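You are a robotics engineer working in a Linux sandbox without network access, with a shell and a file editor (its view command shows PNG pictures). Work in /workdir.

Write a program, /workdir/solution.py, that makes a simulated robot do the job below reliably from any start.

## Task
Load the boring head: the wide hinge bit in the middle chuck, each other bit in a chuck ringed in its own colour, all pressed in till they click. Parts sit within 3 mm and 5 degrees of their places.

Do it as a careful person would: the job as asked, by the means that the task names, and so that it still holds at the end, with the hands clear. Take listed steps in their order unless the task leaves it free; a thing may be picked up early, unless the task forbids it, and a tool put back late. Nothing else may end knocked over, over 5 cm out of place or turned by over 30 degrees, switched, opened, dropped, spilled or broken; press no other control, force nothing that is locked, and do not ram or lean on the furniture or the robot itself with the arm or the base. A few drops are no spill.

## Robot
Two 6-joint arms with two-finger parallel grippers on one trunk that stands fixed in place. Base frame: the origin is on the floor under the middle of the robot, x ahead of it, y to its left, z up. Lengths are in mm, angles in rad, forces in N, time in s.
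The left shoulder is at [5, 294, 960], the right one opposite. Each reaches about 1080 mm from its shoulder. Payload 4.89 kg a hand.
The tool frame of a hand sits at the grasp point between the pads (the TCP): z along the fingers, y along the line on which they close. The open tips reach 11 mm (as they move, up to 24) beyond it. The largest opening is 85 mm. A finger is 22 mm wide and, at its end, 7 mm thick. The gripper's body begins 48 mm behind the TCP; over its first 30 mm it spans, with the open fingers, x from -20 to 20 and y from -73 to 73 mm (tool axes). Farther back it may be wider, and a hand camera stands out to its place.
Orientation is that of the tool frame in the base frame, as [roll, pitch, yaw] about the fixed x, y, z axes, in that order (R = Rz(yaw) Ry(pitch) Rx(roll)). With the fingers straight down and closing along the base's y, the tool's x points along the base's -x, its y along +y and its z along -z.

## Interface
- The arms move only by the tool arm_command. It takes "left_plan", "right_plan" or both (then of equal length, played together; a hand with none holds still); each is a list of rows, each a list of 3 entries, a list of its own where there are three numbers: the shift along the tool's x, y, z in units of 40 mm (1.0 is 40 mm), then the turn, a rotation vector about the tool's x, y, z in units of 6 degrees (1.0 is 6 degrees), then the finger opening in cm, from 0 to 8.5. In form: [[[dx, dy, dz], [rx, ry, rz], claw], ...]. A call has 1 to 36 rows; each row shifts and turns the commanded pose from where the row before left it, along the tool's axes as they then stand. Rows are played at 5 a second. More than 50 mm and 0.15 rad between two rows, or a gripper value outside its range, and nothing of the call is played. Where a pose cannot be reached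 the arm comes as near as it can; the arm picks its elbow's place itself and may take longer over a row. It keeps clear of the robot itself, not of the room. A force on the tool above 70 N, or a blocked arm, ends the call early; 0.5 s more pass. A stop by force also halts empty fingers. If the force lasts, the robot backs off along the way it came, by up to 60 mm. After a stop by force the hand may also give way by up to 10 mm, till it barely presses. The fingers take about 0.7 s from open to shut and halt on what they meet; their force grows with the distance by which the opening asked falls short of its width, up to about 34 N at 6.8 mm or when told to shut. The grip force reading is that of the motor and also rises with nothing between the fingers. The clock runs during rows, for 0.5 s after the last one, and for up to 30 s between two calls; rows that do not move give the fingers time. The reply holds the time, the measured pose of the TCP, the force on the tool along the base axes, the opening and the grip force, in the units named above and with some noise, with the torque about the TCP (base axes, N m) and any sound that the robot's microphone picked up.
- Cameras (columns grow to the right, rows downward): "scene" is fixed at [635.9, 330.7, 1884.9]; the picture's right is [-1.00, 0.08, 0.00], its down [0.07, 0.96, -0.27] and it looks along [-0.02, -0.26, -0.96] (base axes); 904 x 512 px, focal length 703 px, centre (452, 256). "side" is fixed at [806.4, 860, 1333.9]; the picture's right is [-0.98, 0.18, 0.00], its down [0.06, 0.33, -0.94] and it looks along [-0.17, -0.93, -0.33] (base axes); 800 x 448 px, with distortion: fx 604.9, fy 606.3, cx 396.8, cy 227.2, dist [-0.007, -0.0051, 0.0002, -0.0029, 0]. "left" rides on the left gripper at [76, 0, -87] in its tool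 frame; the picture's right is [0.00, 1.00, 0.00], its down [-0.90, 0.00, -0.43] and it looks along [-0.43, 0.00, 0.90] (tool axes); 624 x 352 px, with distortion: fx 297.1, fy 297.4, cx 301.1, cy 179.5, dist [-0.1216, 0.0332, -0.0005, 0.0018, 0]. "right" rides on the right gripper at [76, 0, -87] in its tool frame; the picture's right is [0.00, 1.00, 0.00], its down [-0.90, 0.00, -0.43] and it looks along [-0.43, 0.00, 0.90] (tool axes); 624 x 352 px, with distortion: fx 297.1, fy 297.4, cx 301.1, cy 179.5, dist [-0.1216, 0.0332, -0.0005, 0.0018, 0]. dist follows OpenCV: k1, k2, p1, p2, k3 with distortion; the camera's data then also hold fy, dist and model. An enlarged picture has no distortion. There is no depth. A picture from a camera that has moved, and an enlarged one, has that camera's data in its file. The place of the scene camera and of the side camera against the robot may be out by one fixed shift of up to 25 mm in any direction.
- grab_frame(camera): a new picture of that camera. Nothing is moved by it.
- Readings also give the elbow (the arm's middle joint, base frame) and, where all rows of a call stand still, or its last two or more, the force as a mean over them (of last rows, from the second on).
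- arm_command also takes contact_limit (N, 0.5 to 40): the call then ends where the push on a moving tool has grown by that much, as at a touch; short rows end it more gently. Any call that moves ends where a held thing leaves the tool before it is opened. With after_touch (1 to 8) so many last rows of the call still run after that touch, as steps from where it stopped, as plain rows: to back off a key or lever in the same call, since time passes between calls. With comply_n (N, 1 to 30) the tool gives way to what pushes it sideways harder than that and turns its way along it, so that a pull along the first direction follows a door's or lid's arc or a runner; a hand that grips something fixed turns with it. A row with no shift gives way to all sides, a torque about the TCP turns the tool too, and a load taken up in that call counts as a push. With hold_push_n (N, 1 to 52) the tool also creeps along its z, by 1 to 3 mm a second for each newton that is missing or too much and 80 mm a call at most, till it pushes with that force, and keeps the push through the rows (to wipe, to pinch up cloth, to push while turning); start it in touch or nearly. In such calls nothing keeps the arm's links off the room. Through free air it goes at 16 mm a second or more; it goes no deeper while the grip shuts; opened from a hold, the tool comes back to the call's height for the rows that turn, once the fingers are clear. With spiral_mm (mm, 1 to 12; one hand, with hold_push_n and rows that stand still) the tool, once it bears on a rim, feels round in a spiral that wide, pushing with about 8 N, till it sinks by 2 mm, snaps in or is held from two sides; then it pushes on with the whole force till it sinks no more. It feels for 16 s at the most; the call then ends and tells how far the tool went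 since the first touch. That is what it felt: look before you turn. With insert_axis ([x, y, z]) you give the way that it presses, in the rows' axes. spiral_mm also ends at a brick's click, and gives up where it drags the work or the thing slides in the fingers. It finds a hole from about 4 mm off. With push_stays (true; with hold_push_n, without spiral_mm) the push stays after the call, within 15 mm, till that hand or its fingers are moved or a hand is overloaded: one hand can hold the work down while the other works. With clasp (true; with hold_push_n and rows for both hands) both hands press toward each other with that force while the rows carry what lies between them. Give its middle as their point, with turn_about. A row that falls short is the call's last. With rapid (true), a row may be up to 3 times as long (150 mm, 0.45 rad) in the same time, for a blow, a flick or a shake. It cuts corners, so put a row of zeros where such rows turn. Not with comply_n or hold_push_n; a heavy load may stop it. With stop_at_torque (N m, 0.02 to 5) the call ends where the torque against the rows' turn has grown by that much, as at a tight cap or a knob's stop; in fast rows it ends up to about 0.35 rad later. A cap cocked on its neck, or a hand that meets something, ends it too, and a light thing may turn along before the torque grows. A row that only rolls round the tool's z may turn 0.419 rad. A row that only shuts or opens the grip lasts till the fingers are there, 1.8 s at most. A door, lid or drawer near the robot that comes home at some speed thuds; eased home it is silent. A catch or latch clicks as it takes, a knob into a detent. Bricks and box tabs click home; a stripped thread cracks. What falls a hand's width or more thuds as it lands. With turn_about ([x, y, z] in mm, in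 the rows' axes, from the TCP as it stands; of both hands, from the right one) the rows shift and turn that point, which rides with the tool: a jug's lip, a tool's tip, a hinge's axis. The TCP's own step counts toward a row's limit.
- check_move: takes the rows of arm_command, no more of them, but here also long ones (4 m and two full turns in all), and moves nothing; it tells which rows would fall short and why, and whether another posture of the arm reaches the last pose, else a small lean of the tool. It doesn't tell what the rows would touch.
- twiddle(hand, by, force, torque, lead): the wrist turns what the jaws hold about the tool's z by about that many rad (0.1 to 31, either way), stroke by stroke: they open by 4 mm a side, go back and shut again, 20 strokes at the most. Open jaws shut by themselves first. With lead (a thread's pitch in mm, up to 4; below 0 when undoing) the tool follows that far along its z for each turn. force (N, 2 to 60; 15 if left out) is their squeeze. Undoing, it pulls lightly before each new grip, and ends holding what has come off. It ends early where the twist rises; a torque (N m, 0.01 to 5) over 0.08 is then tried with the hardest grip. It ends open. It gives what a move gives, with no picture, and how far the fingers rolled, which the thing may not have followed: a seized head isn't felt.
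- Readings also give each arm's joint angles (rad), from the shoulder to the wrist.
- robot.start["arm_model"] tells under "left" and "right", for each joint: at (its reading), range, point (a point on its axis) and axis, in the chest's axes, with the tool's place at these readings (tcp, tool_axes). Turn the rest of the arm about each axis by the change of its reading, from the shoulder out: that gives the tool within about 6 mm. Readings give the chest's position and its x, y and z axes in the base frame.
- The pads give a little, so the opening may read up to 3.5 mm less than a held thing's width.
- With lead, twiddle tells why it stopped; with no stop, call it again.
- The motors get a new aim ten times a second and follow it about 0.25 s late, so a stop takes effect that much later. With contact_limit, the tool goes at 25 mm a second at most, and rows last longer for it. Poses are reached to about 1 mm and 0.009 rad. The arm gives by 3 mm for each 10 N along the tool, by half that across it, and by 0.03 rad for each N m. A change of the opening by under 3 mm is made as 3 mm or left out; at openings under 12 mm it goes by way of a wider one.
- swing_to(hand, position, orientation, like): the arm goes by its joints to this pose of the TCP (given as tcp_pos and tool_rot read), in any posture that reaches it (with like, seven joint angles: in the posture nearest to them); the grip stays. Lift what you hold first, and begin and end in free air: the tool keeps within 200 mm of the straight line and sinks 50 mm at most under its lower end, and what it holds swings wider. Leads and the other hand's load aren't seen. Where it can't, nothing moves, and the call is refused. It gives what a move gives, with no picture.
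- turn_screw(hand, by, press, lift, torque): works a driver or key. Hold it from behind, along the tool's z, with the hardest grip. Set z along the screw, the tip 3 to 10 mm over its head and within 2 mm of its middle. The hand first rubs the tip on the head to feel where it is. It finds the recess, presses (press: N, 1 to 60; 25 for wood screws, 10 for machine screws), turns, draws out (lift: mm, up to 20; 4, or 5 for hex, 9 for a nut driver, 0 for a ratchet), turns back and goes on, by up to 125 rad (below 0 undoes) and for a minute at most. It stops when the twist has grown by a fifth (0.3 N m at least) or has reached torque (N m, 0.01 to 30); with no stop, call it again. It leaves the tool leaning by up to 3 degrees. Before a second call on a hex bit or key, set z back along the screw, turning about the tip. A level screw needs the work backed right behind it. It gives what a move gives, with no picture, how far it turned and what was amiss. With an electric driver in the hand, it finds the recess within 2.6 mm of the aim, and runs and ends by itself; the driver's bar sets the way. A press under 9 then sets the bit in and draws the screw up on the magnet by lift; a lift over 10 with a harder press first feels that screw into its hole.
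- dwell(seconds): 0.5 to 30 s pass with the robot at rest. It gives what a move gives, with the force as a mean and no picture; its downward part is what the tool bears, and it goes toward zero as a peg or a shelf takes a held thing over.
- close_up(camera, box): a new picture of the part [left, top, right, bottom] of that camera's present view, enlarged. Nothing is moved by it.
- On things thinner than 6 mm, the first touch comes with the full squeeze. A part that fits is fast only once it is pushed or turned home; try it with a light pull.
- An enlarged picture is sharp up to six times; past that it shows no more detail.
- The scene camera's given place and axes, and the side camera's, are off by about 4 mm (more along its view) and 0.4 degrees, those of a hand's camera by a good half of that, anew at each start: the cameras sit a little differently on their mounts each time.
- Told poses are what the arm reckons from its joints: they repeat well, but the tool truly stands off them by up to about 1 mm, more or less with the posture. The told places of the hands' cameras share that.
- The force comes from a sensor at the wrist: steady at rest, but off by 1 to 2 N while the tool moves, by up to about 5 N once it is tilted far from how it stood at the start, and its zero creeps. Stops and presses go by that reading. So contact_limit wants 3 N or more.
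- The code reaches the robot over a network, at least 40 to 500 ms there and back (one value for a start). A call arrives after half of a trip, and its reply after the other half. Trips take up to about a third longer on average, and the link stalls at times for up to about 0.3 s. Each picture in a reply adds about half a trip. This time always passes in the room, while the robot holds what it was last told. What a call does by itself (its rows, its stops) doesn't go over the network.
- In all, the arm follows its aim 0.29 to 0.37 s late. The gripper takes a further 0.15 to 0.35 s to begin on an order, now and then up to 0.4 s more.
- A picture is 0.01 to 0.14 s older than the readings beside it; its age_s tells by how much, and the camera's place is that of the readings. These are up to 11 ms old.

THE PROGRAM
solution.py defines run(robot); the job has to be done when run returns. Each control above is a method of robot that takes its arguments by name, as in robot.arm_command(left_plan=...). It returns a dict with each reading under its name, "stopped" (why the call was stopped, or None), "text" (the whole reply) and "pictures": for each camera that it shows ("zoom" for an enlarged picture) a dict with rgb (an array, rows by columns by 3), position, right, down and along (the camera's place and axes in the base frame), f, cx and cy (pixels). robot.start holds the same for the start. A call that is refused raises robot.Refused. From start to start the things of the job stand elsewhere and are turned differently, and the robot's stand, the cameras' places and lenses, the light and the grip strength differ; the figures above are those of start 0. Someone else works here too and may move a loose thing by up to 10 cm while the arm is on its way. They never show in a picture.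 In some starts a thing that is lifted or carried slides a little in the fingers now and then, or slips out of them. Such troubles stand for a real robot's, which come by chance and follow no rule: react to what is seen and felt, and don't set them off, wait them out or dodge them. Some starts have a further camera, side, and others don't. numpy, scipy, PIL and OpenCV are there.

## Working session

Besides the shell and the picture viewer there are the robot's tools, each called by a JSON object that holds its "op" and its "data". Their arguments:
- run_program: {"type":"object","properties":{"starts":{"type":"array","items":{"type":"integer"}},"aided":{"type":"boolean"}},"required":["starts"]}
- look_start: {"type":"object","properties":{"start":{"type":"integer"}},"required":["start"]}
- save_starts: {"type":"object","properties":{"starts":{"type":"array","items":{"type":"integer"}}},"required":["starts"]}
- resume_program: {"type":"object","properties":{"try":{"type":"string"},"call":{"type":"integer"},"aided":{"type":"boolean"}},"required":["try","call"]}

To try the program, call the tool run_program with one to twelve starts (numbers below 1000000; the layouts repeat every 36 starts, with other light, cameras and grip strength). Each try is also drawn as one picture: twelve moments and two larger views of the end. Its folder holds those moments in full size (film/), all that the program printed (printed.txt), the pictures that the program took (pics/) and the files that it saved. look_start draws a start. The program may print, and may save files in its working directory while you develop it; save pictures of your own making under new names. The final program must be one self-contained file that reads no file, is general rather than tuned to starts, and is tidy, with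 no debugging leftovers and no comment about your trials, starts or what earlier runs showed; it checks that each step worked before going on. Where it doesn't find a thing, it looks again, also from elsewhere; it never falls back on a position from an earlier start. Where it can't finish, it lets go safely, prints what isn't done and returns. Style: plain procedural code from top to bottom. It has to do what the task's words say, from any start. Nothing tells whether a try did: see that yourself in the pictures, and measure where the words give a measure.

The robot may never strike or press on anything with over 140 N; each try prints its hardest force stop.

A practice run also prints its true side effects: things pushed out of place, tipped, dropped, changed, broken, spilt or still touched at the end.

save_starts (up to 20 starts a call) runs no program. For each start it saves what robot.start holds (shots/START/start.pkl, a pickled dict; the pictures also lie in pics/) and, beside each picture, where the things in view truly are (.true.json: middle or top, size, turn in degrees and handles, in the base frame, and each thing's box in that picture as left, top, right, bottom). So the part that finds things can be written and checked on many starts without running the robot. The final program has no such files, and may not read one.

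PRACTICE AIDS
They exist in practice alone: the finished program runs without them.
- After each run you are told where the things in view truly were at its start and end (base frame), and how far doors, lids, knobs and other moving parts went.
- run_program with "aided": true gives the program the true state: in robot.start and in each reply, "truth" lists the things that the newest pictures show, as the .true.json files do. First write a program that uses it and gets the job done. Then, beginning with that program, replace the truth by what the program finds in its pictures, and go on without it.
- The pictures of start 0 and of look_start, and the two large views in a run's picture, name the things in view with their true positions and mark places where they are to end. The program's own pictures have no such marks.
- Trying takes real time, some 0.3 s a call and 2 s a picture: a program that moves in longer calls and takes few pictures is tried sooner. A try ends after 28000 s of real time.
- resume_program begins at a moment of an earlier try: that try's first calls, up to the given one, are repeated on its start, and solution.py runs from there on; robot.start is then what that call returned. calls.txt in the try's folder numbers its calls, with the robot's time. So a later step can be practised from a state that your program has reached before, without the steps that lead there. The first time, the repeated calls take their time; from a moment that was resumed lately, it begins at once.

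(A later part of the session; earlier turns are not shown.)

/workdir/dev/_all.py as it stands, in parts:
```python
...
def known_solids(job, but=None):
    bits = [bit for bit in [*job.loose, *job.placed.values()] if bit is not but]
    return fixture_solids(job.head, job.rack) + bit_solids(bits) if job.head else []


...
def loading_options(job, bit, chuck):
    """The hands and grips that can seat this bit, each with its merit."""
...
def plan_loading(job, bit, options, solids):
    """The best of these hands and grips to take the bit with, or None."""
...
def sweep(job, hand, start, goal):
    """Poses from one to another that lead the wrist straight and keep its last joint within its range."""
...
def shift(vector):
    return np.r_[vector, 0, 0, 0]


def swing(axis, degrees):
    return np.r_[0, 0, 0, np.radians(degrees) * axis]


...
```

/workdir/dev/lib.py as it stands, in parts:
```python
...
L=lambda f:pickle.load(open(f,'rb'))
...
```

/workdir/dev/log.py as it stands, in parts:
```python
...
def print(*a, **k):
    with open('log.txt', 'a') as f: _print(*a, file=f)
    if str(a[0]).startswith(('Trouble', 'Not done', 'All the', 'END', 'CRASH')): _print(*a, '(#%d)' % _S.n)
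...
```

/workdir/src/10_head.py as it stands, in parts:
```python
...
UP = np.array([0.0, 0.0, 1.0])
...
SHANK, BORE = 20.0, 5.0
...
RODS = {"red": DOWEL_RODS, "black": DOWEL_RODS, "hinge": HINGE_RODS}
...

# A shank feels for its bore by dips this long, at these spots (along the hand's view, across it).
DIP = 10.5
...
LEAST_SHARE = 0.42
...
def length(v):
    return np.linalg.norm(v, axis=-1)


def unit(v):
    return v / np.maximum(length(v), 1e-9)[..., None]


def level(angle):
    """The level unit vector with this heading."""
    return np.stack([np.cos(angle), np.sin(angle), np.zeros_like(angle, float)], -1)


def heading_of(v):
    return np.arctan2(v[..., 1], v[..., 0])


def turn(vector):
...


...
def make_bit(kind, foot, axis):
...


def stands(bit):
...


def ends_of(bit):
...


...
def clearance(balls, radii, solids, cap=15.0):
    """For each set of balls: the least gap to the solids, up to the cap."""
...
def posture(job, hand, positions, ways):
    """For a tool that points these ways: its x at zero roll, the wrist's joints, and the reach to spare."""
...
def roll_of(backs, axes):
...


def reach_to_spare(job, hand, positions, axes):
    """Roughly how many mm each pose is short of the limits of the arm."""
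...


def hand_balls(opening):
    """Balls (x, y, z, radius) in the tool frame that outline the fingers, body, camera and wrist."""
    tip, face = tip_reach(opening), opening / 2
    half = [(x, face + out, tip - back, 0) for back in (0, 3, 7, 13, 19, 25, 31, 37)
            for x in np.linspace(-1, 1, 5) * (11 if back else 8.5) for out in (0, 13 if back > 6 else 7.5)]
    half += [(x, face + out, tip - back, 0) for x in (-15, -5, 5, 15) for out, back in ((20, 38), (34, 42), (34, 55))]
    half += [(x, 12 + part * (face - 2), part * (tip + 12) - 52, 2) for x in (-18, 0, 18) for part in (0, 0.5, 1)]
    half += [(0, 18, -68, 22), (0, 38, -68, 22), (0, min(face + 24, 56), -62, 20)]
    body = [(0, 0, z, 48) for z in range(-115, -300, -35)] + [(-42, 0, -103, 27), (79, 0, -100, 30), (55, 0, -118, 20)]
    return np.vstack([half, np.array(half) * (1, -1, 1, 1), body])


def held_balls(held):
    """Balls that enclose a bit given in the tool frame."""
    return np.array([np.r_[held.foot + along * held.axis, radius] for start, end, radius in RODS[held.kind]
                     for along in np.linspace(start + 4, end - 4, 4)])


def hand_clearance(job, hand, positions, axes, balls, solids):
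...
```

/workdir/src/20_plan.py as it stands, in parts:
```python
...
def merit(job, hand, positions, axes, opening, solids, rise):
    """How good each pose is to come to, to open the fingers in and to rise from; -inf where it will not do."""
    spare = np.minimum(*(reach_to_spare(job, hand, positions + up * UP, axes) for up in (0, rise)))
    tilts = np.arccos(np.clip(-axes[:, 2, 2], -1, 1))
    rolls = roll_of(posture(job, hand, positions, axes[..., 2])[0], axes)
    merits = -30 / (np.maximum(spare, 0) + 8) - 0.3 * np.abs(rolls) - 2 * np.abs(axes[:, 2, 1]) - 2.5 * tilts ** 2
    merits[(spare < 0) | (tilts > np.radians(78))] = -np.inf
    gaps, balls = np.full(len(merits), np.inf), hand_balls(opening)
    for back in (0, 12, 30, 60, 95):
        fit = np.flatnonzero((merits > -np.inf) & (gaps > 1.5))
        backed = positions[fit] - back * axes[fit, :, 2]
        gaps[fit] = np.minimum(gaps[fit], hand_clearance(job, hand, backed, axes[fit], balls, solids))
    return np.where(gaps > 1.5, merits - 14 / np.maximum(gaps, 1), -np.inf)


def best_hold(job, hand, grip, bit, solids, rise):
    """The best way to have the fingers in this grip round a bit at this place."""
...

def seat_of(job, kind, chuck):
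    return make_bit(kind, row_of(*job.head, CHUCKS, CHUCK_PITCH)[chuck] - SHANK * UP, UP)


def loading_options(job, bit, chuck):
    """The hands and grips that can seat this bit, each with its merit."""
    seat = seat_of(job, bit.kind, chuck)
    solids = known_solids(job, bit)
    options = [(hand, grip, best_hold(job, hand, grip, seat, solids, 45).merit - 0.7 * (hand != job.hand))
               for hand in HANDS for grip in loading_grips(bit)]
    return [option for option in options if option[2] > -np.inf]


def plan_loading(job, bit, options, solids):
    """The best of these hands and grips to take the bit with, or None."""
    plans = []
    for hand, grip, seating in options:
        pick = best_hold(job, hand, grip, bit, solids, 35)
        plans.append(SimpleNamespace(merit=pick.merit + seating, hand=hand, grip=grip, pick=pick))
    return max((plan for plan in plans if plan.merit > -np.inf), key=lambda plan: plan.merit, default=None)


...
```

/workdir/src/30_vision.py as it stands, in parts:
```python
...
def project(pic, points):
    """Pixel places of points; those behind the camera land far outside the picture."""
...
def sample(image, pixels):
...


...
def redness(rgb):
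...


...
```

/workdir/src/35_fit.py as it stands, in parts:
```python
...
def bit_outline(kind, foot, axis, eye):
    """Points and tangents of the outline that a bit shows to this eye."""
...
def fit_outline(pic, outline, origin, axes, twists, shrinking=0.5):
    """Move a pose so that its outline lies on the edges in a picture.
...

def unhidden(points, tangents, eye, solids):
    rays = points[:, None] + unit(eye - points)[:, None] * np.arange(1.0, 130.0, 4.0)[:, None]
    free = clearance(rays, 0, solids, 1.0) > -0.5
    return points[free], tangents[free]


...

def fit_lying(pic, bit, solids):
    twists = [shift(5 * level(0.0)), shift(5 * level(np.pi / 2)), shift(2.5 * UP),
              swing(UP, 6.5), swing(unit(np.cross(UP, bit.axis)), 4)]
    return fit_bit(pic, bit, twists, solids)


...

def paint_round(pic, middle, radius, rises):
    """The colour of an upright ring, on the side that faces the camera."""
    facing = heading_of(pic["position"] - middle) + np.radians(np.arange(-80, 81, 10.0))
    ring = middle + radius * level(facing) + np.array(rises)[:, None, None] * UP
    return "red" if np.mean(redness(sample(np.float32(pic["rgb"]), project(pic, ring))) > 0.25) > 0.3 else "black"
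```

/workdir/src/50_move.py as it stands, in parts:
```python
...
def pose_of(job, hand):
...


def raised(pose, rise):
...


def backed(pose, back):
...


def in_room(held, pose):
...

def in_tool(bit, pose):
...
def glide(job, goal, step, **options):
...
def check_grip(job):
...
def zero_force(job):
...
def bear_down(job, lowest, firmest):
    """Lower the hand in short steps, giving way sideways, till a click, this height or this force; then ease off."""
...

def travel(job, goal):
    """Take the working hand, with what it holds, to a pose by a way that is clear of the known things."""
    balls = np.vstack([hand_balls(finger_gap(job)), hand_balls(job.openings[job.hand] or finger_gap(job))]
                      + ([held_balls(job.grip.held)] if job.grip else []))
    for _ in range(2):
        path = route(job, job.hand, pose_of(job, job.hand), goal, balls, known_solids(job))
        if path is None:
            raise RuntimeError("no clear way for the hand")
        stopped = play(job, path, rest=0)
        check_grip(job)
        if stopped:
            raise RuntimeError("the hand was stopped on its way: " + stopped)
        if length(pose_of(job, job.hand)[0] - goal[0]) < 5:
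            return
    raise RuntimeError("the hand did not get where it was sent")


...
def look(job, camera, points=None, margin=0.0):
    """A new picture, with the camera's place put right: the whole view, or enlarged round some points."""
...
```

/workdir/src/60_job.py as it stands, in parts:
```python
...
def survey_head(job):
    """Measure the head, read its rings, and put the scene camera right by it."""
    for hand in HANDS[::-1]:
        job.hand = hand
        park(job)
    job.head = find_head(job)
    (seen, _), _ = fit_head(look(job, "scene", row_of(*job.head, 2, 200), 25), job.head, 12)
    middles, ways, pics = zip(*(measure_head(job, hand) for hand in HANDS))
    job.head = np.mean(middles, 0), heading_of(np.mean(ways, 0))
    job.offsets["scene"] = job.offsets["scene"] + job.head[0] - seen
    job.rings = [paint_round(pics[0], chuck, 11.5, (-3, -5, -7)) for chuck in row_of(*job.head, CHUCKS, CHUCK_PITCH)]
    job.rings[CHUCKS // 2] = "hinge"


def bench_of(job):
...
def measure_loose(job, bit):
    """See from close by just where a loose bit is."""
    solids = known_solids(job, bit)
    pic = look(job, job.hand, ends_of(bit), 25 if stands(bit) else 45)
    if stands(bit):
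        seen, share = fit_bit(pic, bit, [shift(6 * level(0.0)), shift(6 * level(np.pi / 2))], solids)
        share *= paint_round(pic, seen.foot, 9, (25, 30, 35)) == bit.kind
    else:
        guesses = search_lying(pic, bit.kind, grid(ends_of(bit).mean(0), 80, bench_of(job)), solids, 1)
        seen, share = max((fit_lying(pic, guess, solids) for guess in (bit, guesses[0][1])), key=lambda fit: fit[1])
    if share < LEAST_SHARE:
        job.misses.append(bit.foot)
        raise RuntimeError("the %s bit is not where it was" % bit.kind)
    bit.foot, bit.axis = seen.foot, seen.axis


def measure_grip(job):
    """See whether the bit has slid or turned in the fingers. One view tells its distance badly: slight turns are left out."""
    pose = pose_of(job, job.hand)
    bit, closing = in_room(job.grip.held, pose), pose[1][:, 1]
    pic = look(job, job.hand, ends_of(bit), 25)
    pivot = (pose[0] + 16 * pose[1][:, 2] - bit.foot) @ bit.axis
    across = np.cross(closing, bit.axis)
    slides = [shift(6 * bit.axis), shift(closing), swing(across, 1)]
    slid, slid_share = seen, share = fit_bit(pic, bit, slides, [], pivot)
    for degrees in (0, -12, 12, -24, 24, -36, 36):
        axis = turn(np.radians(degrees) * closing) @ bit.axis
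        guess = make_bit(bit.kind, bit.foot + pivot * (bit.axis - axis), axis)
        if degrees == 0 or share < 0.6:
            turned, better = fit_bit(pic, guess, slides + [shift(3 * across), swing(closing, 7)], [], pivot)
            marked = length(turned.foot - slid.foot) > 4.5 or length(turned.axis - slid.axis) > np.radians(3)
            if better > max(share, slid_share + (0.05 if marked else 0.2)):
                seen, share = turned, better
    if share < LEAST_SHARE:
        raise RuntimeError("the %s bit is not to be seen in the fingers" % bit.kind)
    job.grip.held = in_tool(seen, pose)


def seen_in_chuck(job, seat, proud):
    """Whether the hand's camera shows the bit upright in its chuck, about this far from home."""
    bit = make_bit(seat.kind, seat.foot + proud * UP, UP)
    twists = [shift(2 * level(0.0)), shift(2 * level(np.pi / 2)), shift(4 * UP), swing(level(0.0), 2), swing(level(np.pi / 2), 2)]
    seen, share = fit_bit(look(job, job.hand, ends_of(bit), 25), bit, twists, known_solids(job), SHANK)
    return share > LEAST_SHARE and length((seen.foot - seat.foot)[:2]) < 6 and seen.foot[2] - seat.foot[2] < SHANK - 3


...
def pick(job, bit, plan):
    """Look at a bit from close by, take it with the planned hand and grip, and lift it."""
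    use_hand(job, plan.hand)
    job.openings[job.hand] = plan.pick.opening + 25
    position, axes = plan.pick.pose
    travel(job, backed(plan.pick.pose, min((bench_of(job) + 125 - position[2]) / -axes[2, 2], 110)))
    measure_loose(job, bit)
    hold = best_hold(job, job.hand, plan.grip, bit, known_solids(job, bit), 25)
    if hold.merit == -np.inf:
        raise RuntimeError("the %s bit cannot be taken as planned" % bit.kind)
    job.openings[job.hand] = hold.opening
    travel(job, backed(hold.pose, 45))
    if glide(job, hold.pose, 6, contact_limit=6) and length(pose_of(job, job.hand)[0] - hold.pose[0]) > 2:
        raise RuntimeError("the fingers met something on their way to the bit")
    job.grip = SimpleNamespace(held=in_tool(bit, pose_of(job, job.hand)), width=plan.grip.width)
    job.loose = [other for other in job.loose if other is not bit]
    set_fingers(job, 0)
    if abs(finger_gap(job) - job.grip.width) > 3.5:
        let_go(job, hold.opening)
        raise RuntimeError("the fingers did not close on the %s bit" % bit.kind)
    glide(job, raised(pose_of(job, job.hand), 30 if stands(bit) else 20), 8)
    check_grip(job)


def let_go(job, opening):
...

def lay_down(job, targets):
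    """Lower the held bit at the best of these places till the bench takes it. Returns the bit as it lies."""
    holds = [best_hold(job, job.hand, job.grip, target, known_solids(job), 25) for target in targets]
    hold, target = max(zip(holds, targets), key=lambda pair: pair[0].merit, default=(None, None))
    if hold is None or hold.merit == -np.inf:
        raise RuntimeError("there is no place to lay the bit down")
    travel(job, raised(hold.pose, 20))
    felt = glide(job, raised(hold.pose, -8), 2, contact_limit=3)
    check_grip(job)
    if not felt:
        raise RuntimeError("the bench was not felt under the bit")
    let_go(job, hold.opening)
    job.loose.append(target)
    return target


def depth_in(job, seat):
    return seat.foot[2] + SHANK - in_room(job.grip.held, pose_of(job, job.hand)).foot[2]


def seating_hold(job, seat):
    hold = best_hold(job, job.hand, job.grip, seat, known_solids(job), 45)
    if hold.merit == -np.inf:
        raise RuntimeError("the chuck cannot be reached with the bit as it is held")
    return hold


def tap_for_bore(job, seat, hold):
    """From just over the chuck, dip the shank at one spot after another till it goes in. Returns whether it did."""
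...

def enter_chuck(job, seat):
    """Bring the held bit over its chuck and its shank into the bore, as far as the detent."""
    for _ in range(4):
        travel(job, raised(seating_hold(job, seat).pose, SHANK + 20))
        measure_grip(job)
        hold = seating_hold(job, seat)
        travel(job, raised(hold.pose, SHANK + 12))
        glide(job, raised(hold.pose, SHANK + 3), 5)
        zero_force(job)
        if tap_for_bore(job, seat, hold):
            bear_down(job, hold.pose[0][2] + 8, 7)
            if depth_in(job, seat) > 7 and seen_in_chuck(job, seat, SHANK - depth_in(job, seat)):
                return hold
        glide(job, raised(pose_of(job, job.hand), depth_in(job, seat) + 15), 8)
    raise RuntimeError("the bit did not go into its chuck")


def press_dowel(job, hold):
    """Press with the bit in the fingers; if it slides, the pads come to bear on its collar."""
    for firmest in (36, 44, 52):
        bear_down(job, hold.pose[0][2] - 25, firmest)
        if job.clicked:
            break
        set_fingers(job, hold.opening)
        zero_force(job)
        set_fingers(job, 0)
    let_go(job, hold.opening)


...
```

View /workdir/dev/m.jpg

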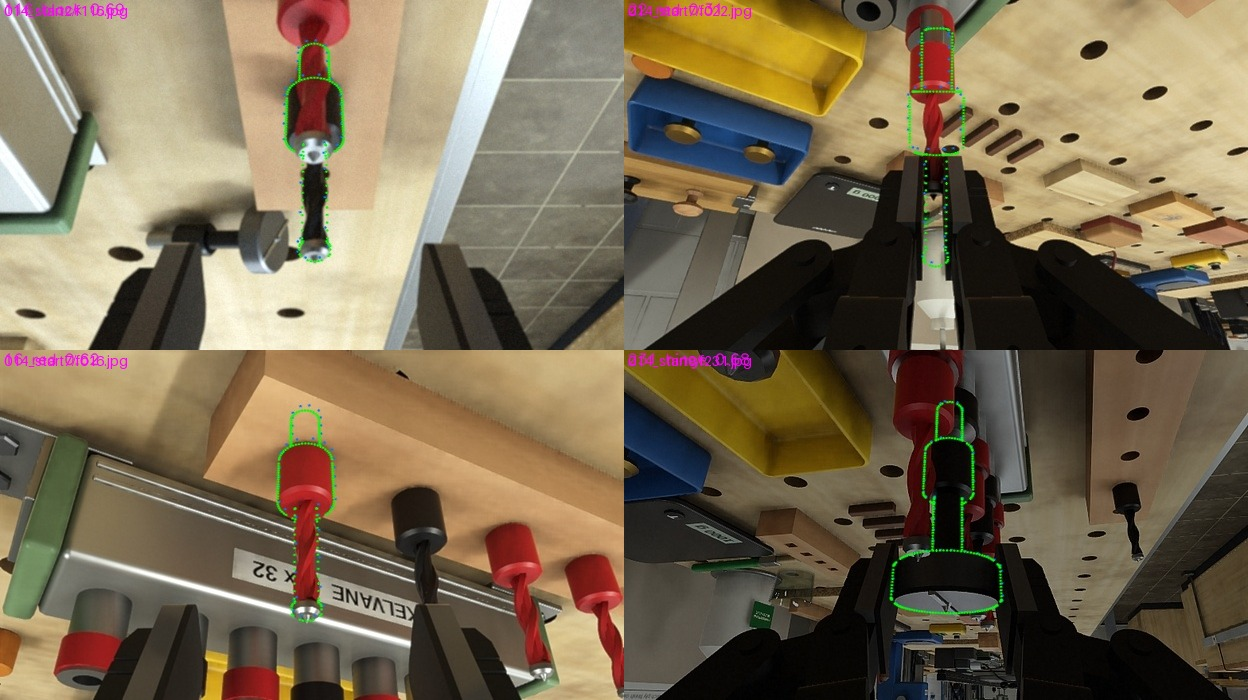

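```bash
cd /workdir && grep -n -B4 "no clear way" runs/014_start6/printed.txt | cut -c1-200 | sed -n 1,8p; cat > dev/t16.py <<'E'
exec(open('/workdir/dev/lib.py').read())
def J(run,n):
    d=L(f'/workdir/runs/{run}/j{n:03d}.pkl'); return SimpleNamespace(**d)
job=J('014_start6',184); p=L('runs/014_start6/p184.pkl'); b=L('runs/014_start6/b184.pkl')[4]
job.loose.append(b); job.hand='left'
opts=loading_options(job,b,3); plan=plan_loading(job,b,opts,known_solids(job,b))
pos,axes=plan.pick.pose
goal=backed(plan.pick.pose, min((bench_of(job) + 125 - pos[2]) / -axes[2, 2], 110))
start=job.homes['left']
print(plan.pick.pose, goal[0])
print('spare',reach_to_spare(job,'left',np.array([start[0],goal[0],pos]),np.array([start[1],goal[1],axes])))
balls=hand_balls(74.5)
print('ends',hand_clearance(job,'left',*map(np.array,zip(start,goal)),balls,known_solids(job)))
path=sweep(job,'left',start,goal); P_,A_=map(np.array,zip(*path))
print(reach_to_spare(job,'left',P_,A_)); print(hand_clearance(job,'left',P_,A_,balls,known_solids(job)))
print(posture(job,'left',P_,A_[...,2])[2]); print(roll_of(posture(job,'left',P_,A_[...,2])[0],A_))
print(job.bases)
E
python3 dev/t16.py
```

```text
195-   lying [(0.84, array([825.3, 196.8, 905. ])), (0.82, array([537.5, -44.5, 905. ])), (0.79, array([889.6, 267.9, 905. ])), (0.79, array([1008.4,  128.9,  905. ]))]
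196-   fit #165 hinge share 0.76 foot [829.4 194.9 906.3] moved [ 4.1 -1.9  1.3] turned 7.0 head 49 slope 10.2 TRUTH hinge err [-0.3  0.2  1.2] tilt 80
197-PLAN left w35 axis [-0.9  0.  -0.5] pick az-122/t20 -5.0 total -11.3 
198-PLAN left w12 axis [0. 1. 0.] pick az18/t12 -2.9 total -15.0 to [794.6 162.3 905. ] h80
199:Trouble: no clear way for the hand
--
204-RACK (array([745.9,  84.6, 930.3]), np.float64(0.6168759616665104)) [('black', array([820.9, 137.9, 910.3]))]
205-   lying [(0.84, array([825.3, 196.8, 905. ])), (0.82, array([537.5, -44.5, 905. ])), (0.79, array([889.6, 267.9, 905. ])), (0.79, array([1008.4,  128.9,  905. ]))]
(array([878.72, 252.74, 930.36]), array([[-0.65, -0.74, -0.18],
       [-0.68,  0.67, -0.31],
       [ 0.34, -0.08, -0.94]])) [ 896.46  283.68 1025.28]
spare [230.43 -20.75  25.  ]
ends [15. 15.]
[228.72 225.65 221.23 215.48 208.42 200.1  190.56 179.83 167.97 155.04 141.08 126.16 110.33  93.63  76.13  57.88  38.91  19.28  -0.97 -20.75]
[15. 15. 15. 15. 15. 15. 15. 15. 15. 15. 15. 15. 15. 15. 15. 15. 15. 15. 15. 15.]
[228.72 225.65 221.23 215.48 208.42 200.1  190.56 179.83 167.97 155.04 141.08 126.16 110.33  93.63  76.13  57.88  38.91  19.28  -0.97 -20.75]
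[ 0.43  0.37  0.31  0.25  0.19  0.13  0.07  0.01 -0.05 -0.11 -0.17 -0.23 -0.29 -0.35 -0.41 -0.47 -0.53 -0.59 -0.65 -0.71]
{'left': array([ 60. , 419.8, 960. ]), 'right': array([  60. , -420.2,  960. ])}
```

```bash
cd /workdir && python3 - <<'E'
import re
def sub(f, *pairs):
    s=open(f).read()
    for a,b in pairs:
        assert s.count(a)==1,(f,a,s.count(a))
        s=s.replace(a,b)
    open(f,'w').write(s)
open('dev/sub.py','w').write('''def sub(f, *pairs):
    s=open(f).read()
    for a,b in pairs:
        assert s.count(a)==1,(f,a,s.count(a))
        s=s.replace(a,b)
    open(f,'w').write(s)
def between(f,a,b,new):
    s=open(f).read(); i=s.index(a); j=s.index(b,i) if b else len(s)
    open(f,'w').write(s[:i]+new+s[j:])
''')
exec(open('dev/sub.py').read())
between('src/35_fit.py','def paint_round',None,'''def paint_at(pic, points):
    return "red" if np.sum(redness(sample(np.float32(pic["rgb"]), project(pic, points[None]))) > 0.25) > 0.3 * len(points) else "black"


def ring_paint(pic, chuck):
    """The colour of a chuck's ring, on the side that faces the camera."""
    facing = heading_of(pic["position"] - chuck) + np.radians(np.arange(-80, 81, 10.0))
    return paint_at(pic, np.vstack([chuck + 11.5 * level(facing) - depth * UP for depth in (3, 5, 7)]))


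def bit_paint(pic, bit, solids):
    """The colour of a dowel bit, where nothing hides it."""
    points = bit.foot + np.outer(np.arange(24.0, 72.0), bit.axis)
    return paint_at(pic, np.vstack([points[-1], points[in_sight(points, pic["position"], solids, 1.5)]]))
''')
between('src/35_fit.py','def unhidden','def fit_lying','''def in_sight(points, eye, solids, margin=-0.5):
    rays = points[:, None] + unit(eye - points)[:, None] * np.arange(1.0, 130.0, 4.0)[:, None]
    return clearance(rays, 0, solids, 2.0) > margin


def fit_bit(pic, bit, twists, solids, pivot=40.0):
    """Fit a bit, turning it about a point this far along it. Returns the bit and the fit's share."""
    def outline(origin, way):
        points, tangents = bit_outline(bit.kind, origin - pivot * way, way, pic["position"])
        seen = in_sight(points, pic["position"], solids)
        return points[seen], tangents[seen]
    origin, axis, share = fit_outline(pic, outline, bit.foot + pivot * bit.axis, bit.axis, twists)
    return make_bit(bit.kind, origin - pivot * axis, axis), share


''')
sub('src/60_job.py',
 ("paint_round(pics[0], chuck, 11.5, (-3, -5, -7))","ring_paint(pics[0], chuck)"),
 ("paint_round(pic, seen.foot, 9, (25, 30, 35)) == bit.kind","bit_paint(pic, seen, solids) == bit.kind"))
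E
grep -E "Trouble|PLAN|hinge share" runs/014_start9/printed.txt | cut -c1-200 | tail -22; cat dev/t8.py
```

```text
PLAN left w12 axis [0. 1. 0.] pick az-114/t17 -10.3 total -23.0 to [891.6 217.4 905.1] h100
Trouble: no clear way for the hand
   fit #179 hinge share 0.80 foot [845.8 242.2 905.4] moved [-2.1 -0.7  0.3] turned 3.1 head -63 slope 10.4 TRUTH hinge err [ 0.4 -0.1  0.5] tilt 80
PLAN left w12 axis [0. 1. 0.] pick az-116/t17 -13.4 total -25.4 to [890.6 222.4 905.1] h100
Trouble: no clear way for the hand
   fit #186 hinge share 0.79 foot [845.7 242.1 905.3] moved [-2.2  0.3  0.2] turned 3.2 head -63 slope 10.6 TRUTH hinge err [ 0.4 -0.2  0.5] tilt 80
PLAN left w12 axis [ 0. -1.  0.] pick az-113/t16 -9.4 total -22.0 to [894.6 324.8 905.1] h-100
Trouble: no clear way for the hand
   fit #193 hinge share 0.78 foot [845.7 242.2 905.2] moved [-2.2  0.3  0.1] turned 3.2 head -63 slope 10.5 TRUTH hinge err [ 0.4 -0.1  0.4] tilt 80
PLAN left w12 axis [0. 1. 0.] pick az-115/t17 -13.3 total -25.3 to [891.6 217.4 905.1] h100
Trouble: no clear way for the hand
   fit #200 hinge share 0.78 foot [845.7 242.3 905.1] moved [-2.2  0.4 -0. ] turned 3.2 head -63 slope 10.3 TRUTH hinge err [ 0.4 -0.1  0.1] tilt 80
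PLAN left w12 axis [0. 1. 0.] pick az-105/t14 -9.6 total -21.6 to [890.6 222.4 905.1] h100
   fit #203 hinge share 0.62 foot [846.1 242.5 905.2] moved [0.4 0.2 0.1] turned 0.6 head -63 slope 10.1 TRUTH hinge err [ 0.5 -0.1  0.1] tilt 80
   fit #203 hinge share 0.63 foot [846.5 242.9 905.7] moved [-0.9  1.8  0.6] turned 2.7 head -64 slope 8.4 TRUTH hinge err [ 0.2 -0.2 -0.5] tilt 80
PLAN left w35 axis [-0.6  0.  -0.8] pick az-79/t39 -5.0 total -8.8 
   fit #213 hinge share 0.83 foot [892.1 221.7 905.2] moved [ 1.5 -0.7  0.1] turned 1.9 head 98 slope 9.9 TRUTH hinge err [ 0.5  0.1 -0. ] tilt 80
   fit #213 hinge share 0.83 foot [892.1 221.7 905.2] moved [0.  5.6 0.1] turned 2.5 head 98 slope 9.8 TRUTH hinge err [ 0.5  0.  -0.1] tilt 80
   fit #219 hinge share 0.65 foot [ 749.9  -41.6 1007.1] moved [ 0.1 -0.2  0.3] turned 0.5 head -76 slope 89.4 TRUTH hinge err [-0.1 -1.   1.4] tilt 1
   fit #219 hinge share 0.75 foot [ 751.2  -40.8 1006.6] moved [ 1.5  0.6 -0.2] turned 0.5 head -80 slope 89.4 TRUTH hinge err [ 1.3 -0.2  0.9] tilt 1
   fit #231 hinge share 0.68 foot [750.7 -41.6 974.2] moved [0.8 0.4 0. ] turned 0.3 head -109 slope 89.7 TRUTH hinge err [1.6 0.2 0.5] tilt 0
   fit #245 hinge share 0.75 foot [750.2 -42.  967.3] moved [ 0.3  0.  -0.1] turned 0.4 head 176 slope 89.6 TRUTH hinge err [0.9 0.  0.6] tilt 1
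exec(open('/workdir/dev/lib.py').read())
C=L('dev/coarse.pkl'); Hn=L('dev/hinge.pkl')
def world(s):
    h,r,off=C[s]; off=np.r_[off[:2],0]
    def far(a): return a if np.cos(a-np.pi/4)>0 else a+np.pi
    job=SimpleNamespace(bases={'left':np.array([60,420,960.]),'right':np.array([60,-420,960.])},head=(h[1]+off,far(h[2])),rack=(r[1]+off,far(r[2])),hand='right',placed={})
    job.loose=[make_bit(k,x-20*UP,UP) for k,x in zip('red black red red red black'.split(),row_of(*job.rack,7,46))]
    job.loose.append(make_bit('hinge',*Hn[s])); return job
def desc(R): return '%.0f/%.0f'%(np.degrees(heading_of(R[:,2])),np.degrees(np.arccos(-R[2,2])))
if __name__=='__main__':
  for s in range(36):
    job=world(s); t=time.time(); out=[]
    for b,c in zip(job.loose,[6,5,4,2,0,1,3]):
        pass
    for i,c in [(0,6),(1,5),(2,4),(3,2),(5,1),(4,0),(6,3)]:
        b=job.loose[i]; O=loading_options(job,b,c); p=plan_loading(job,b,O,known_solids(job,b))
        if p: out.append('%s%d %s %.1f'%(p.hand[0],p.grip.slant,desc(p.pick.pose[1]),p.merit)); job.hand=p.hand
        else: out.append('NONE')
        if c==3: out.append('h %.0f '%np.degrees(heading_of(b.axis))+str([(o[0][0],o[1].slant) for o in O]).replace("'","").replace(', ','').replace('(','').replace(')',' '))
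        st=seat_of(job,b.kind,c); b.foot,b.axis=st.foot,st.axis
    print(s,' | '.join(out),'t %.1f'%(time.time()-t),flush=True)
```

```bash
cd /workdir && python3 - <<'E'
exec(open('dev/sub.py').read())
sub('src/10_head.py',
 ('''def held_balls(held):
    """Balls that enclose a bit given in the tool frame."""
    return np.array([np.r_[held.foot + along * held.axis, radius] for start, end, radius in RODS[held.kind]
                     for along in np.linspace(start + 4, end - 4, 4)])''',
 '''def held_balls(held, slide):
    """Balls that enclose a bit given in the tool frame, even if it slides this far out of the fingers."""
    return np.array([np.r_[held.foot + along * held.axis, radius] for start, end, radius in RODS[held.kind]
                     for along in np.linspace(start + 4 - slide, end - 4, 6)])'''),
 ('''def hand_balls(opening):''','''def within_reach(job, hand, pose):
    """The pose, drawn toward the shoulder if the arm is too short for it."""
    short = max(10 - reach_to_spare(job, hand, pose[0][None], pose[1][None])[0], 0)
    return pose[0] + short * unit((job.bases[hand] - pose[0]) * (1, 1, 0)), pose[1]


def hand_balls(opening):'''))
sub('src/20_plan.py',
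 ("    spare = np.minimum(*(reach_to_spare(job, hand, positions + up * UP, axes) for up in (0, rise)))",
  "    spare = np.min([reach_to_spare(job, hand, positions + away, axes) for away in (0, rise * UP, -45 * axes[..., 2])], 0)"),
 ("best_hold(job, hand, grip, seat, solids, 45)","best_hold(job, hand, grip, seat, solids, SHANK + HOVER)"),
 ("pick = best_hold(job, hand, grip, bit, solids, 35)","pick = best_hold(job, hand, grip, bit, solids, lift_for(bit))"),
 ("def seat_of(job","def lift_for(bit):\n    return SHANK + HOVER if stands(bit) else 25\n\n\ndef seat_of(job"))
sub('src/10_head.py',("# A shank feels","# A bit may slide this far out of the fingers, so it is carried this high over the rack and the chucks.\nSLIDE, HOVER = 25.0, 33.0\n\n# A shank feels"))
sub('src/50_move.py',
 ("def travel(job, goal):","def travel(job, goal, slide=0.0):"),
 ("held_balls(job.grip.held)","held_balls(job.grip.held, slide)"))
between('src/60_job.py','def measure_grip','def seen_in_chuck','''def measure_grip(job):
    """See how the bit has slid or turned in the fingers. One view tells its distance badly: slight turns are left out."""
    pose = pose_of(job, job.hand)
    bit, closing = in_room(job.grip.held, pose), pose[1][:, 1]
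    pic = look(job, job.hand, ends_of(bit), 35)
    pivot = (pose[0] + 16 * pose[1][:, 2] - bit.foot) @ bit.axis
    across = np.cross(closing, bit.axis)
    slides = [shift(6 * bit.axis), shift(closing), swing(across, 1)]
    slid, slid_share = seen, share = fit_bit(pic, bit, slides, [], pivot)
    for degrees in (0, -12, 12, -24, 24, -36, 36, -48, 48):
        for slide in (0, 10, 20, 30, -10):
            if share < 0.6 or degrees == slide == 0:
                axis = turn(np.radians(degrees) * closing) @ bit.axis
                guess = make_bit(bit.kind, bit.foot + pivot * bit.axis - (pivot + slide) * axis, axis)
                turned, better = fit_bit(pic, guess, slides + [shift(4 * across), swing(closing, 7)], [], pivot + slide)
                marked = length(turned.foot - slid.foot) > 4.5 or length(turned.axis - slid.axis) > np.radians(3)
                if better > max(share, slid_share + (0.05 if marked else 0.2)):
                    seen, share = turned, better
    if share < LEAST_SHARE:
        raise RuntimeError("the %s bit is not to be seen in the fingers" % bit.kind)
    job.grip.held = in_tool(seen, pose)


''')
between('src/60_job.py','def lay_down','def depth_in','''def lay_down(job, targets):
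    """Lower the held bit at the best of these places till the bench is felt. Returns the bit as it lies."""
    for gap in (0, 10, 25):
        holds = [best_hold(job, job.hand, job.grip, make_bit(target.kind, target.foot + gap * UP, target.axis), known_solids(job), 25)
                 for target in targets]
        hold, target = max(zip(holds, targets), key=lambda pair: pair[0].merit, default=(None, None))
        if hold and hold.merit > -np.inf:
            travel(job, raised(hold.pose, 25))
            if not glide(job, raised(hold.pose, -8 - gap), 2, contact_limit=3):
                check_grip(job)
                raise RuntimeError("the bench was not felt under the bit")
            let_go(job, hold.opening)
            job.loose.append(target)
            return target
    raise RuntimeError("there is no place to lay the bit down")


''')
between('src/60_job.py','def enter_chuck','def press_dowel','''def enter_chuck(job, seat):
    """Bring the held bit over its chuck and its shank into the bore, as far as the detent."""
    for _ in range(5):
        travel(job, raised(seating_hold(job, seat).pose, SHANK + HOVER), SLIDE)
        measure_grip(job)
        hold = seating_hold(job, seat)
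        if length(pose_of(job, job.hand)[0] - raised(hold.pose, SHANK + HOVER)[0]) > 6:
            travel(job, raised(hold.pose, SHANK + HOVER - 8))
        met = glide(job, raised(hold.pose, SHANK + 3), 4, contact_limit=5)
        check_grip(job)
        zero_force(job)
        if not met and tap_for_bore(job, seat, hold):
            bear_down(job, hold.pose[0][2] + 8, 7)
            if depth_in(job, seat) > 7 and seen_in_chuck(job, seat, SHANK - depth_in(job, seat)):
                return hold
        glide(job, raised(pose_of(job, job.hand), depth_in(job, seat) + HOVER), 8)
    raise RuntimeError("the bit did not go into its chuck")


''')
sub('src/60_job.py',
 ("known_solids(job), 45)","known_solids(job), SHANK + HOVER)"),
 ("    travel(job, backed(plan.pick.pose, min((bench_of(job) + 125 - position[2]) / -axes[2, 2], 110)))",
  "    back = min((bench_of(job) + 125 - position[2]) / -axes[2, 2], 110)\n    travel(job, within_reach(job, job.hand, backed(plan.pick.pose, back)))"),
 ("raised(pose_of(job, job.hand), 30 if stands(bit) else 20), 8)","raised(pose_of(job, job.hand), lift_for(bit)), 8)"),
 ("known_solids(job, bit), 25)\n    if hold.merit","known_solids(job, bit), lift_for(bit))\n    if hold.merit"))
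E
dev/build.sh; python3 dev/t8.py 2>&1 | awk -F'|' '{print $1, "|", $6, "|", $7, "|", $8}' | cut -c1-170; cat dev/t9.py
```

```text
1347 solution.py
0 l30 -25/30 -6.6  |  l30 -10/30 -6.5  |  NONE  |  h -135 [l20 l30 l40 l50 l60 r20 r30 r40 r50 r60 ] t 2.3
1 r30 25/30 -5.6  |  r30 30/30 -5.6  |  l50 -50/29 -9.4  |  h 131 [l20 l30 l40 l50 l60 r20 r30 r40 r50 r60 ] t 2.4
2 r30 25/30 -5.6  |  r30 30/30 -5.6  |  l50 -29/29 -11.5  |  h 156 [l20 l30 l40 l50 l60 r20 r30 r40 r50 r60 ] t 2.3
3 r30 25/30 -5.5  |  r30 30/30 -5.6  |  NONE  |  h -57 [l20 l30 l40 l50 l60 r20 r30 r40 r50 r60 ] t 2.8
4 l30 -20/30 -6.2  |  l30 -5/30 -5.9  |  l60 -142/20 -13.2  |  h 22 [l20 l30 l40 l50 l60 r20 r30 r40 r50 r60 ] t 2.3
5 l30 -25/30 -6.4  |  l30 -10/30 -6.1  |  NONE  |  h 5 [l20 l30 l40 l50 l60 r20 r30 r40 r50 r60 ] t 2.1
6 r30 25/30 -5.8  |  r30 30/30 -5.7  |  l60 -112/21 -12.9  |  h 49 [l20 l30 l40 l50 l60 r20 r30 r40 r50 r60 ] t 2.4
7 l30 -15/30 -6.3  |  l30 -5/30 -6.0  |  l60 99/20 -16.4  |  h -66 [l20 l30 l40 l50 l60 r20 r30 r40 r50 r60 ] t 2.5
8 r30 30/30 -5.5  |  r30 30/30 -5.6  |  NONE  |  h 0 [l20 l30 l40 l50 l60 r20 r30 r40 r50 r60 ] t 2.7
9 r30 25/30 -5.6  |  r30 30/30 -5.7  |  NONE  |  h -64 [l20 l30 l40 l50 l60 r20 r30 r40 r50 r60 ] t 2.6
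10 r30 25/30 -5.6  |  r30 30/30 -5.6  |  l40 -126/39 -10.0  |  h 54 [l20 l30 l40 l50 l60 r20 r30 r40 r50 r60 ] t 2.5
11 r30 30/30 -5.5  |  r30 30/30 -5.6  |  NONE  |  h -15 [l20 l30 l40 l50 l60 r20 r30 r40 r50 r60 ] t 2.6
12 r30 30/30 -5.6  |  r30 35/30 -5.7  |  NONE  |  h -149 [l20 l30 l40 l50 l60 r20 r30 r40 r50 r60 ] t 2.7
13 r30 15/30 -5.7  |  r30 20/30 -5.7  |  NONE  |  h 57 [l30 l40 l50 l60 r20 r30 r40 r50 r60 ] t 2.2
14 r30 25/30 -5.5  |  r30 30/30 -5.7  |  r30 -10/49 -9.6  |  h 170 [l20 l30 l40 l50 l60 r20 r30 r40 r50 r60 ] t 2.9
15 l30 -25/30 -6.3  |  l30 -10/30 -6.0  |  l40 -59/39 -8.5  |  h 121 [l20 l30 l40 l50 l60 r20 r30 r40 r50 r60 ] t 2.4
16 r30 25/30 -5.8  |  r30 30/30 -5.7  |  NONE  |  h -143 [l20 l30 l40 l50 l60 r20 r30 r40 r50 r60 ] t 2.2
17 r30 20/30 -5.7  |  r30 25/30 -5.6  |  NONE  |  h -92 [l20 l30 l40 l50 l60 r20 r30 r40 r50 r60 ] t 2.1
18 l30 -25/30 -6.4  |  l30 -10/30 -6.1  |  l50 4/29 -11.6  |  h -174 [l20 l30 l40 l50 l60 r20 r30 r40 r50 r60 ] t 2.2
19 l30 -20/30 -6.3  |  l30 -5/30 -6.0  |  NONE  |  h -146 [l20 l30 l40 l50 l60 r20 r30 r40 r50 r60 ] t 2.2
20 l30 -20/30 -6.3  |  l30 -10/30 -6.0  |  NONE  |  h -73 [l20 l30 l40 l50 l60 r20 r30 r40 r50 r60 ] t 2.2
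21 l30 -25/30 -6.3  |  l30 -10/30 -6.0  |  NONE  |  h 179 [l20 l30 l40 l50 l60 r20 r30 r40 r50 r60 ] t 2.2
22 r30 25/30 -5.8  |  r30 30/30 -5.8  |  l60 -121/21 -15.0  |  h 34 [l20 l30 l40 l50 l60 r20 r30 r40 r50 r60 ] t 2.2
23 r30 25/30 -5.9  |  r30 30/30 -5.8  |  NONE  |  h 43 [l20 l30 l40 l50 l60 r20 r30 r40 r50 r60 ] t 2.3
24 l30 -25/30 -6.4  |  l30 -10/30 -6.1  |  l30 10/50 -14.8  |  h -166 [l20 l30 l40 l50 l60 r20 r30 r40 r50 r60 ] t 2.1
25 r30 20/30 -5.6  |  r30 25/30 -5.7  |  NONE  |  h -136 [l20 l30 l40 l50 l60 r20 r30 r40 r50 r60 ] t 2.3
26 r30 20/30 -5.8  |  r30 25/30 -5.8  |  NONE  |  h 48 [l30 l40 l50 l60 r20 r30 r40 r50 r60 ] t 2.2
27 l30 -15/30 -6.3  |  l30 -5/30 -6.0  |  NONE  |  h -145 [l20 l30 l40 l50 l60 r20 r30 r40 r50 r60 ] t 2.4
28 r30 15/30 -5.7  |  r30 25/30 -5.7  |  NONE  |  h 65 [l30 l40 l50 l60 r20 r30 r40 r50 r60 ] t 2.2
29 r30 25/30 -5.7  |  r30 25/30 -5.8  |  l30 9/50 -14.7  |  h -167 [l20 l30 l40 l50 l60 r20 r30 r40 r50 r60 ] t 2.4
30 l30 -20/30 -6.4  |  l30 -10/30 -6.2  |  NONE  |  h -48 [l20 l30 l40 l50 l60 r20 r30 r40 r50 r60 ] t 2.1
31 l30 -25/30 -6.3  |  l30 -10/30 -5.9  |  NONE  |  h 36 [l20 l30 l40 l50 l60 r20 r30 r40 r50 r60 ] t 2.1
32 l30 -25/30 -6.3  |  l30 -10/30 -5.9  |  NONE  |  h 18 [l20 l30 l40 l50 l60 r20 r30 r40 r50 r60 ] t 2.2
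33 r30 20/30 -5.6  |  r30 25/30 -5.7  |  NONE  |  h 1 [l20 l30 l40 l50 l60 r20 r30 r40 r50 r60 ] t 2.5
34 l30 -15/30 -6.3  |  l30 -5/30 -6.0  |  l50 -52/29 -8.6  |  h 126 [l20 l30 l40 l50 l60 r20 r30 r40 r50 r60 ] t 2.3
35 r30 30/30 -5.5  |  r30 35/30 -5.6  |  NONE  |  h -132 [l20 l30 l40 l50 l60 r20 r30 r40 r50 r60 ] t 2.7
__name__='x'; exec(open('/workdir/dev/t8.py').read())
ims=[]
for s in (map(int,sys.argv[1:]) if sys.argv[1:] else range(36)):
    job=world(s); t=time.time()
    for i,c in [(0,6),(1,5),(2,4),(3,2),(5,1),(4,0)]:
        b=job.loose[i]; st=seat_of(job,b.kind,c); b.foot,b.axis=st.foot,st.axis
    b=job.loose[6]; O=loading_options(job,b,3); p=plan_loading(job,b,O,known_solids(job,b))
    pic=L(f'shots/{s}/start.pkl')['pictures']['scene']; pic=dict(pic,position=pic['position']+np.r_[C[s][2][:2],0])
    T=free_places(pic,b,job.head,known_solids(job,b)); t1=time.time()-t
    q=plan_shifting(job,b,O,T)
    im=pic['rgb'].copy()
    for x in T: cv2.line(im,*[project(pic,x.foot+k*x.axis).astype(int).tolist() for k in (0,78)],(0,0,255),1)
    msg='direct %.1f'%p.merit if p else 'direct none'
    if q:
        draw(pic,bit_outline('hinge',q.target.foot,q.target.axis,pic['position'])[0][::2],im=im); l=plan_loading(job,q.target,O,known_solids(job,b))
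        msg+=' | %s w%d b%d flip%d pick %s %.1f o%d place %s %.1f h %.0f->%.0f load %s'%(q.hand,q.grip.width,q.grip.slant,q.grip.held.axis[0]>0,desc(q.pick.pose[1]),q.pick.merit,q.pick.opening,desc(q.place.pose[1]),q.place.merit,np.degrees(heading_of(b.axis)),np.degrees(heading_of(q.target.axis)),l and '%s%d %.1f'%(l.hand,l.grip.slant,l.merit))
    else: msg+=' | NO SHIFT'
    print(s,len(T),msg,'t %.1f %.1f'%(t1,time.time()-t),flush=True)
    u=project(pic,job.head[0]/2+b.foot/2).astype(int); im=np.pad(im,((200,200),(200,200),(0,0))); ims.append(label(im[u[1]+40:u[1]+360,u[0]+40:u[0]+360],str(s)))
sheet(ims,6,'dev/m.jpg')
```

```bash
cd /workdir && (timeout 560 python3 dev/t9.py $(seq 0 17) > /tmp/a.txt 2>&1 &) ; timeout 560 python3 dev/t9.py $(seq 18 35) > /tmp/b.txt 2>&1; sleep 20; cat /tmp/a.txt /tmp/b.txt | cut -c1-150
```

```text
0 36 direct none | left w12 b90 flip1 pick -67/27 -4.5 o26 place 49/30 -3.6 h -135->120 load left40 -10.0 t 1.0 7.0
1 36 direct -9.4 | left w35 b70 flip1 pick -54/9 -2.7 o49 place 0/9 -2.8 h 131->180 load right40 -8.9 t 1.1 7.8
2 36 direct -11.5 | left w35 b70 flip1 pick -15/9 -3.3 o49 place -26/9 -2.9 h 156->160 load right50 -9.0 t 1.0 7.9
3 36 direct none | left w12 b90 flip1 pick -74/11 -2.9 o26 place -176/11 -3.2 h -57->180 load right30 -9.1 t 0.9 7.5
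4 36 direct -13.9 | left w12 b90 flip1 pick 7/11 -3.0 o26 place 71/12 -2.7 h 22->100 load left40 -9.3 t 0.9 9.2
5 36 direct none | left w12 b90 flip1 pick -21/12 -3.4 o26 place 27/18 -2.9 h 5->80 load left40 -10.0 t 0.8 8.4
6 36 direct -12.9 | left w12 b90 flip1 pick 20/12 -2.9 o26 place 59/11 -2.6 h 49->80 load left40 -9.2 t 0.9 8.0
7 36 direct -17.1 | left w35 b85 flip1 pick -79/6 -4.3 o49 place 121/6 -3.9 h -66->120 load left40 -9.3 t 1.0 7.3
8 36 direct none | left w12 b90 flip1 pick -54/18 -3.6 o26 place 59/11 -2.7 h 0->80 load left40 -9.2 t 0.9 6.6
9 36 direct none | left w12 b90 flip1 pick -114/16 -12.7 o26 place -69/17 -3.0 h -64->-120 load left40 -9.5 t 0.9 6.0
10 36 direct -10.0 | left w12 b90 flip1 pick 46/11 -2.8 o26 place 39/14 -2.7 h 54->80 load left40 -9.2 t 0.8 7.8
11 36 direct none | left w12 b90 flip1 pick -75/21 -3.4 o26 place -59/11 -2.7 h -15->-80 load right50 -9.2 t 0.9 7.6
12 36 direct none | left w12 b90 flip1 pick -103/15 -2.9 o26 place -115/12 -2.7 h -149->-140 load right40 -9.2 t 1.0 7.2
13 36 direct none | right w12 b90 flip1 pick 24/13 -4.0 o26 place -72/16 -3.5 h 57->-120 load right40 -8.4 t 0.8 6.7
14 36 direct -9.6 | left w12 b90 flip1 pick -176/11 -3.4 o26 place -83/13 -2.9 h 170->-120 load left40 -9.5 t 1.0 6.8
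15 36 direct -9.2 | left w12 b90 flip1 pick 70/17 -3.0 o26 place 43/19 -3.0 h 121->100 load left40 -9.6 t 0.9 7.2
16 36 direct none | left w12 b90 flip1 pick -71/30 -4.1 o26 place 39/14 -2.8 h -143->80 load left40 -9.5 t 0.9 8.2
17 36 direct none | left w12 b90 flip1 pick -48/15 -2.9 o26 place -83/13 -2.9 h -92->-120 load left40 -9.7 t 0.9 9.2
18 36 direct -12.3 | left w35 b70 flip1 pick -5/9 -3.2 o49 place -88/9 -3.5 h -174->100 load left40 -9.5 t 1.0 7.7
19 36 direct none | left w12 b90 flip1 pick -118/12 -3.0 o26 place -27/18 -3.2 h -146->-80 load right40 -8.2 t 1.0 8.9
20 36 direct none | left w12 b90 flip1 pick -105/13 -4.6 o26 place -54/15 -2.9 h -73->-100 load left40 -9.6 t 0.9 6.4
21 36 direct none | left w35 b70 flip1 pick -6/9 -2.8 o49 place -46/9 -3.2 h 179->140 load left40 -9.6 t 0.9 8.6
22 36 direct -15.0 | left w35 b85 flip0 pick 19/6 -3.1 o49 place -98/6 -2.9 h 34->-100 load right40 -8.5 t 0.8 7.0
23 36 direct none | left w12 b90 flip1 pick 16/12 -2.9 o26 place -158/12 -3.2 h 43->180 load right40 -8.6 t 0.9 8.5
24 36 direct -15.5 | left w12 b90 flip1 pick -135/12 -3.3 o26 place 54/15 -2.9 h -166->100 load left40 -9.5 t 1.0 9.0
25 36 direct none | left w12 b90 flip1 pick -80/19 -3.7 o26 place 39/14 -2.8 h -136->80 load left40 -9.8 t 1.0 8.3
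26 36 direct none | left w12 b90 flip1 pick 2/15 -2.9 o26 place -60/11 -3.4 h 48->-80 load right40 -8.1 t 0.8 6.0
27 36 direct none | left w12 b90 flip1 pick -100/15 -3.0 o26 place -85/11 -2.7 h -145->-80 load right40 -8.2 t 1.0 7.5
28 36 direct none | left w12 b90 flip1 pick -1/25 -3.4 o26 place -60/11 -3.4 h 65->-80 load right40 -8.1 t 0.8 5.4
29 36 direct -14.7 | left w12 b90 flip1 pick -128/14 -3.2 o26 place -123/19 -3.7 h -167->180 load right40 -8.7 t 1.0 8.9
30 36 direct none | left w12 b90 flip1 pick -43/11 -3.6 o26 place -85/11 -2.7 h -48->-80 load right40 -8.2 t 0.8 5.9
31 36 direct none | left w12 b90 flip1 pick -26/22 -3.3 o26 place -27/17 -3.8 h 36->-80 load right40 -8.1 t 0.8 8.6
32 36 direct none | left w12 b90 flip1 pick 6/11 -3.0 o26 place 54/15 -2.8 h 18->100 load left40 -9.3 t 0.8 8.2
33 36 direct none | left w12 b90 flip1 pick -62/22 -3.9 o26 place -139/14 -3.4 h 1->180 load right40 -8.7 t 0.9 9.9
34 36 direct -9.3 | left w35 b70 flip1 pick -47/9 -2.9 o49 place -46/9 -2.8 h 126->140 load right40 -8.4 t 1.0 6.4
35 36 direct none | left w12 b90 flip1 pick -79/18 -2.8 o26 place 105/13 -3.5 h -132->140 load right50 -9.6 t 1.0 8.8
```

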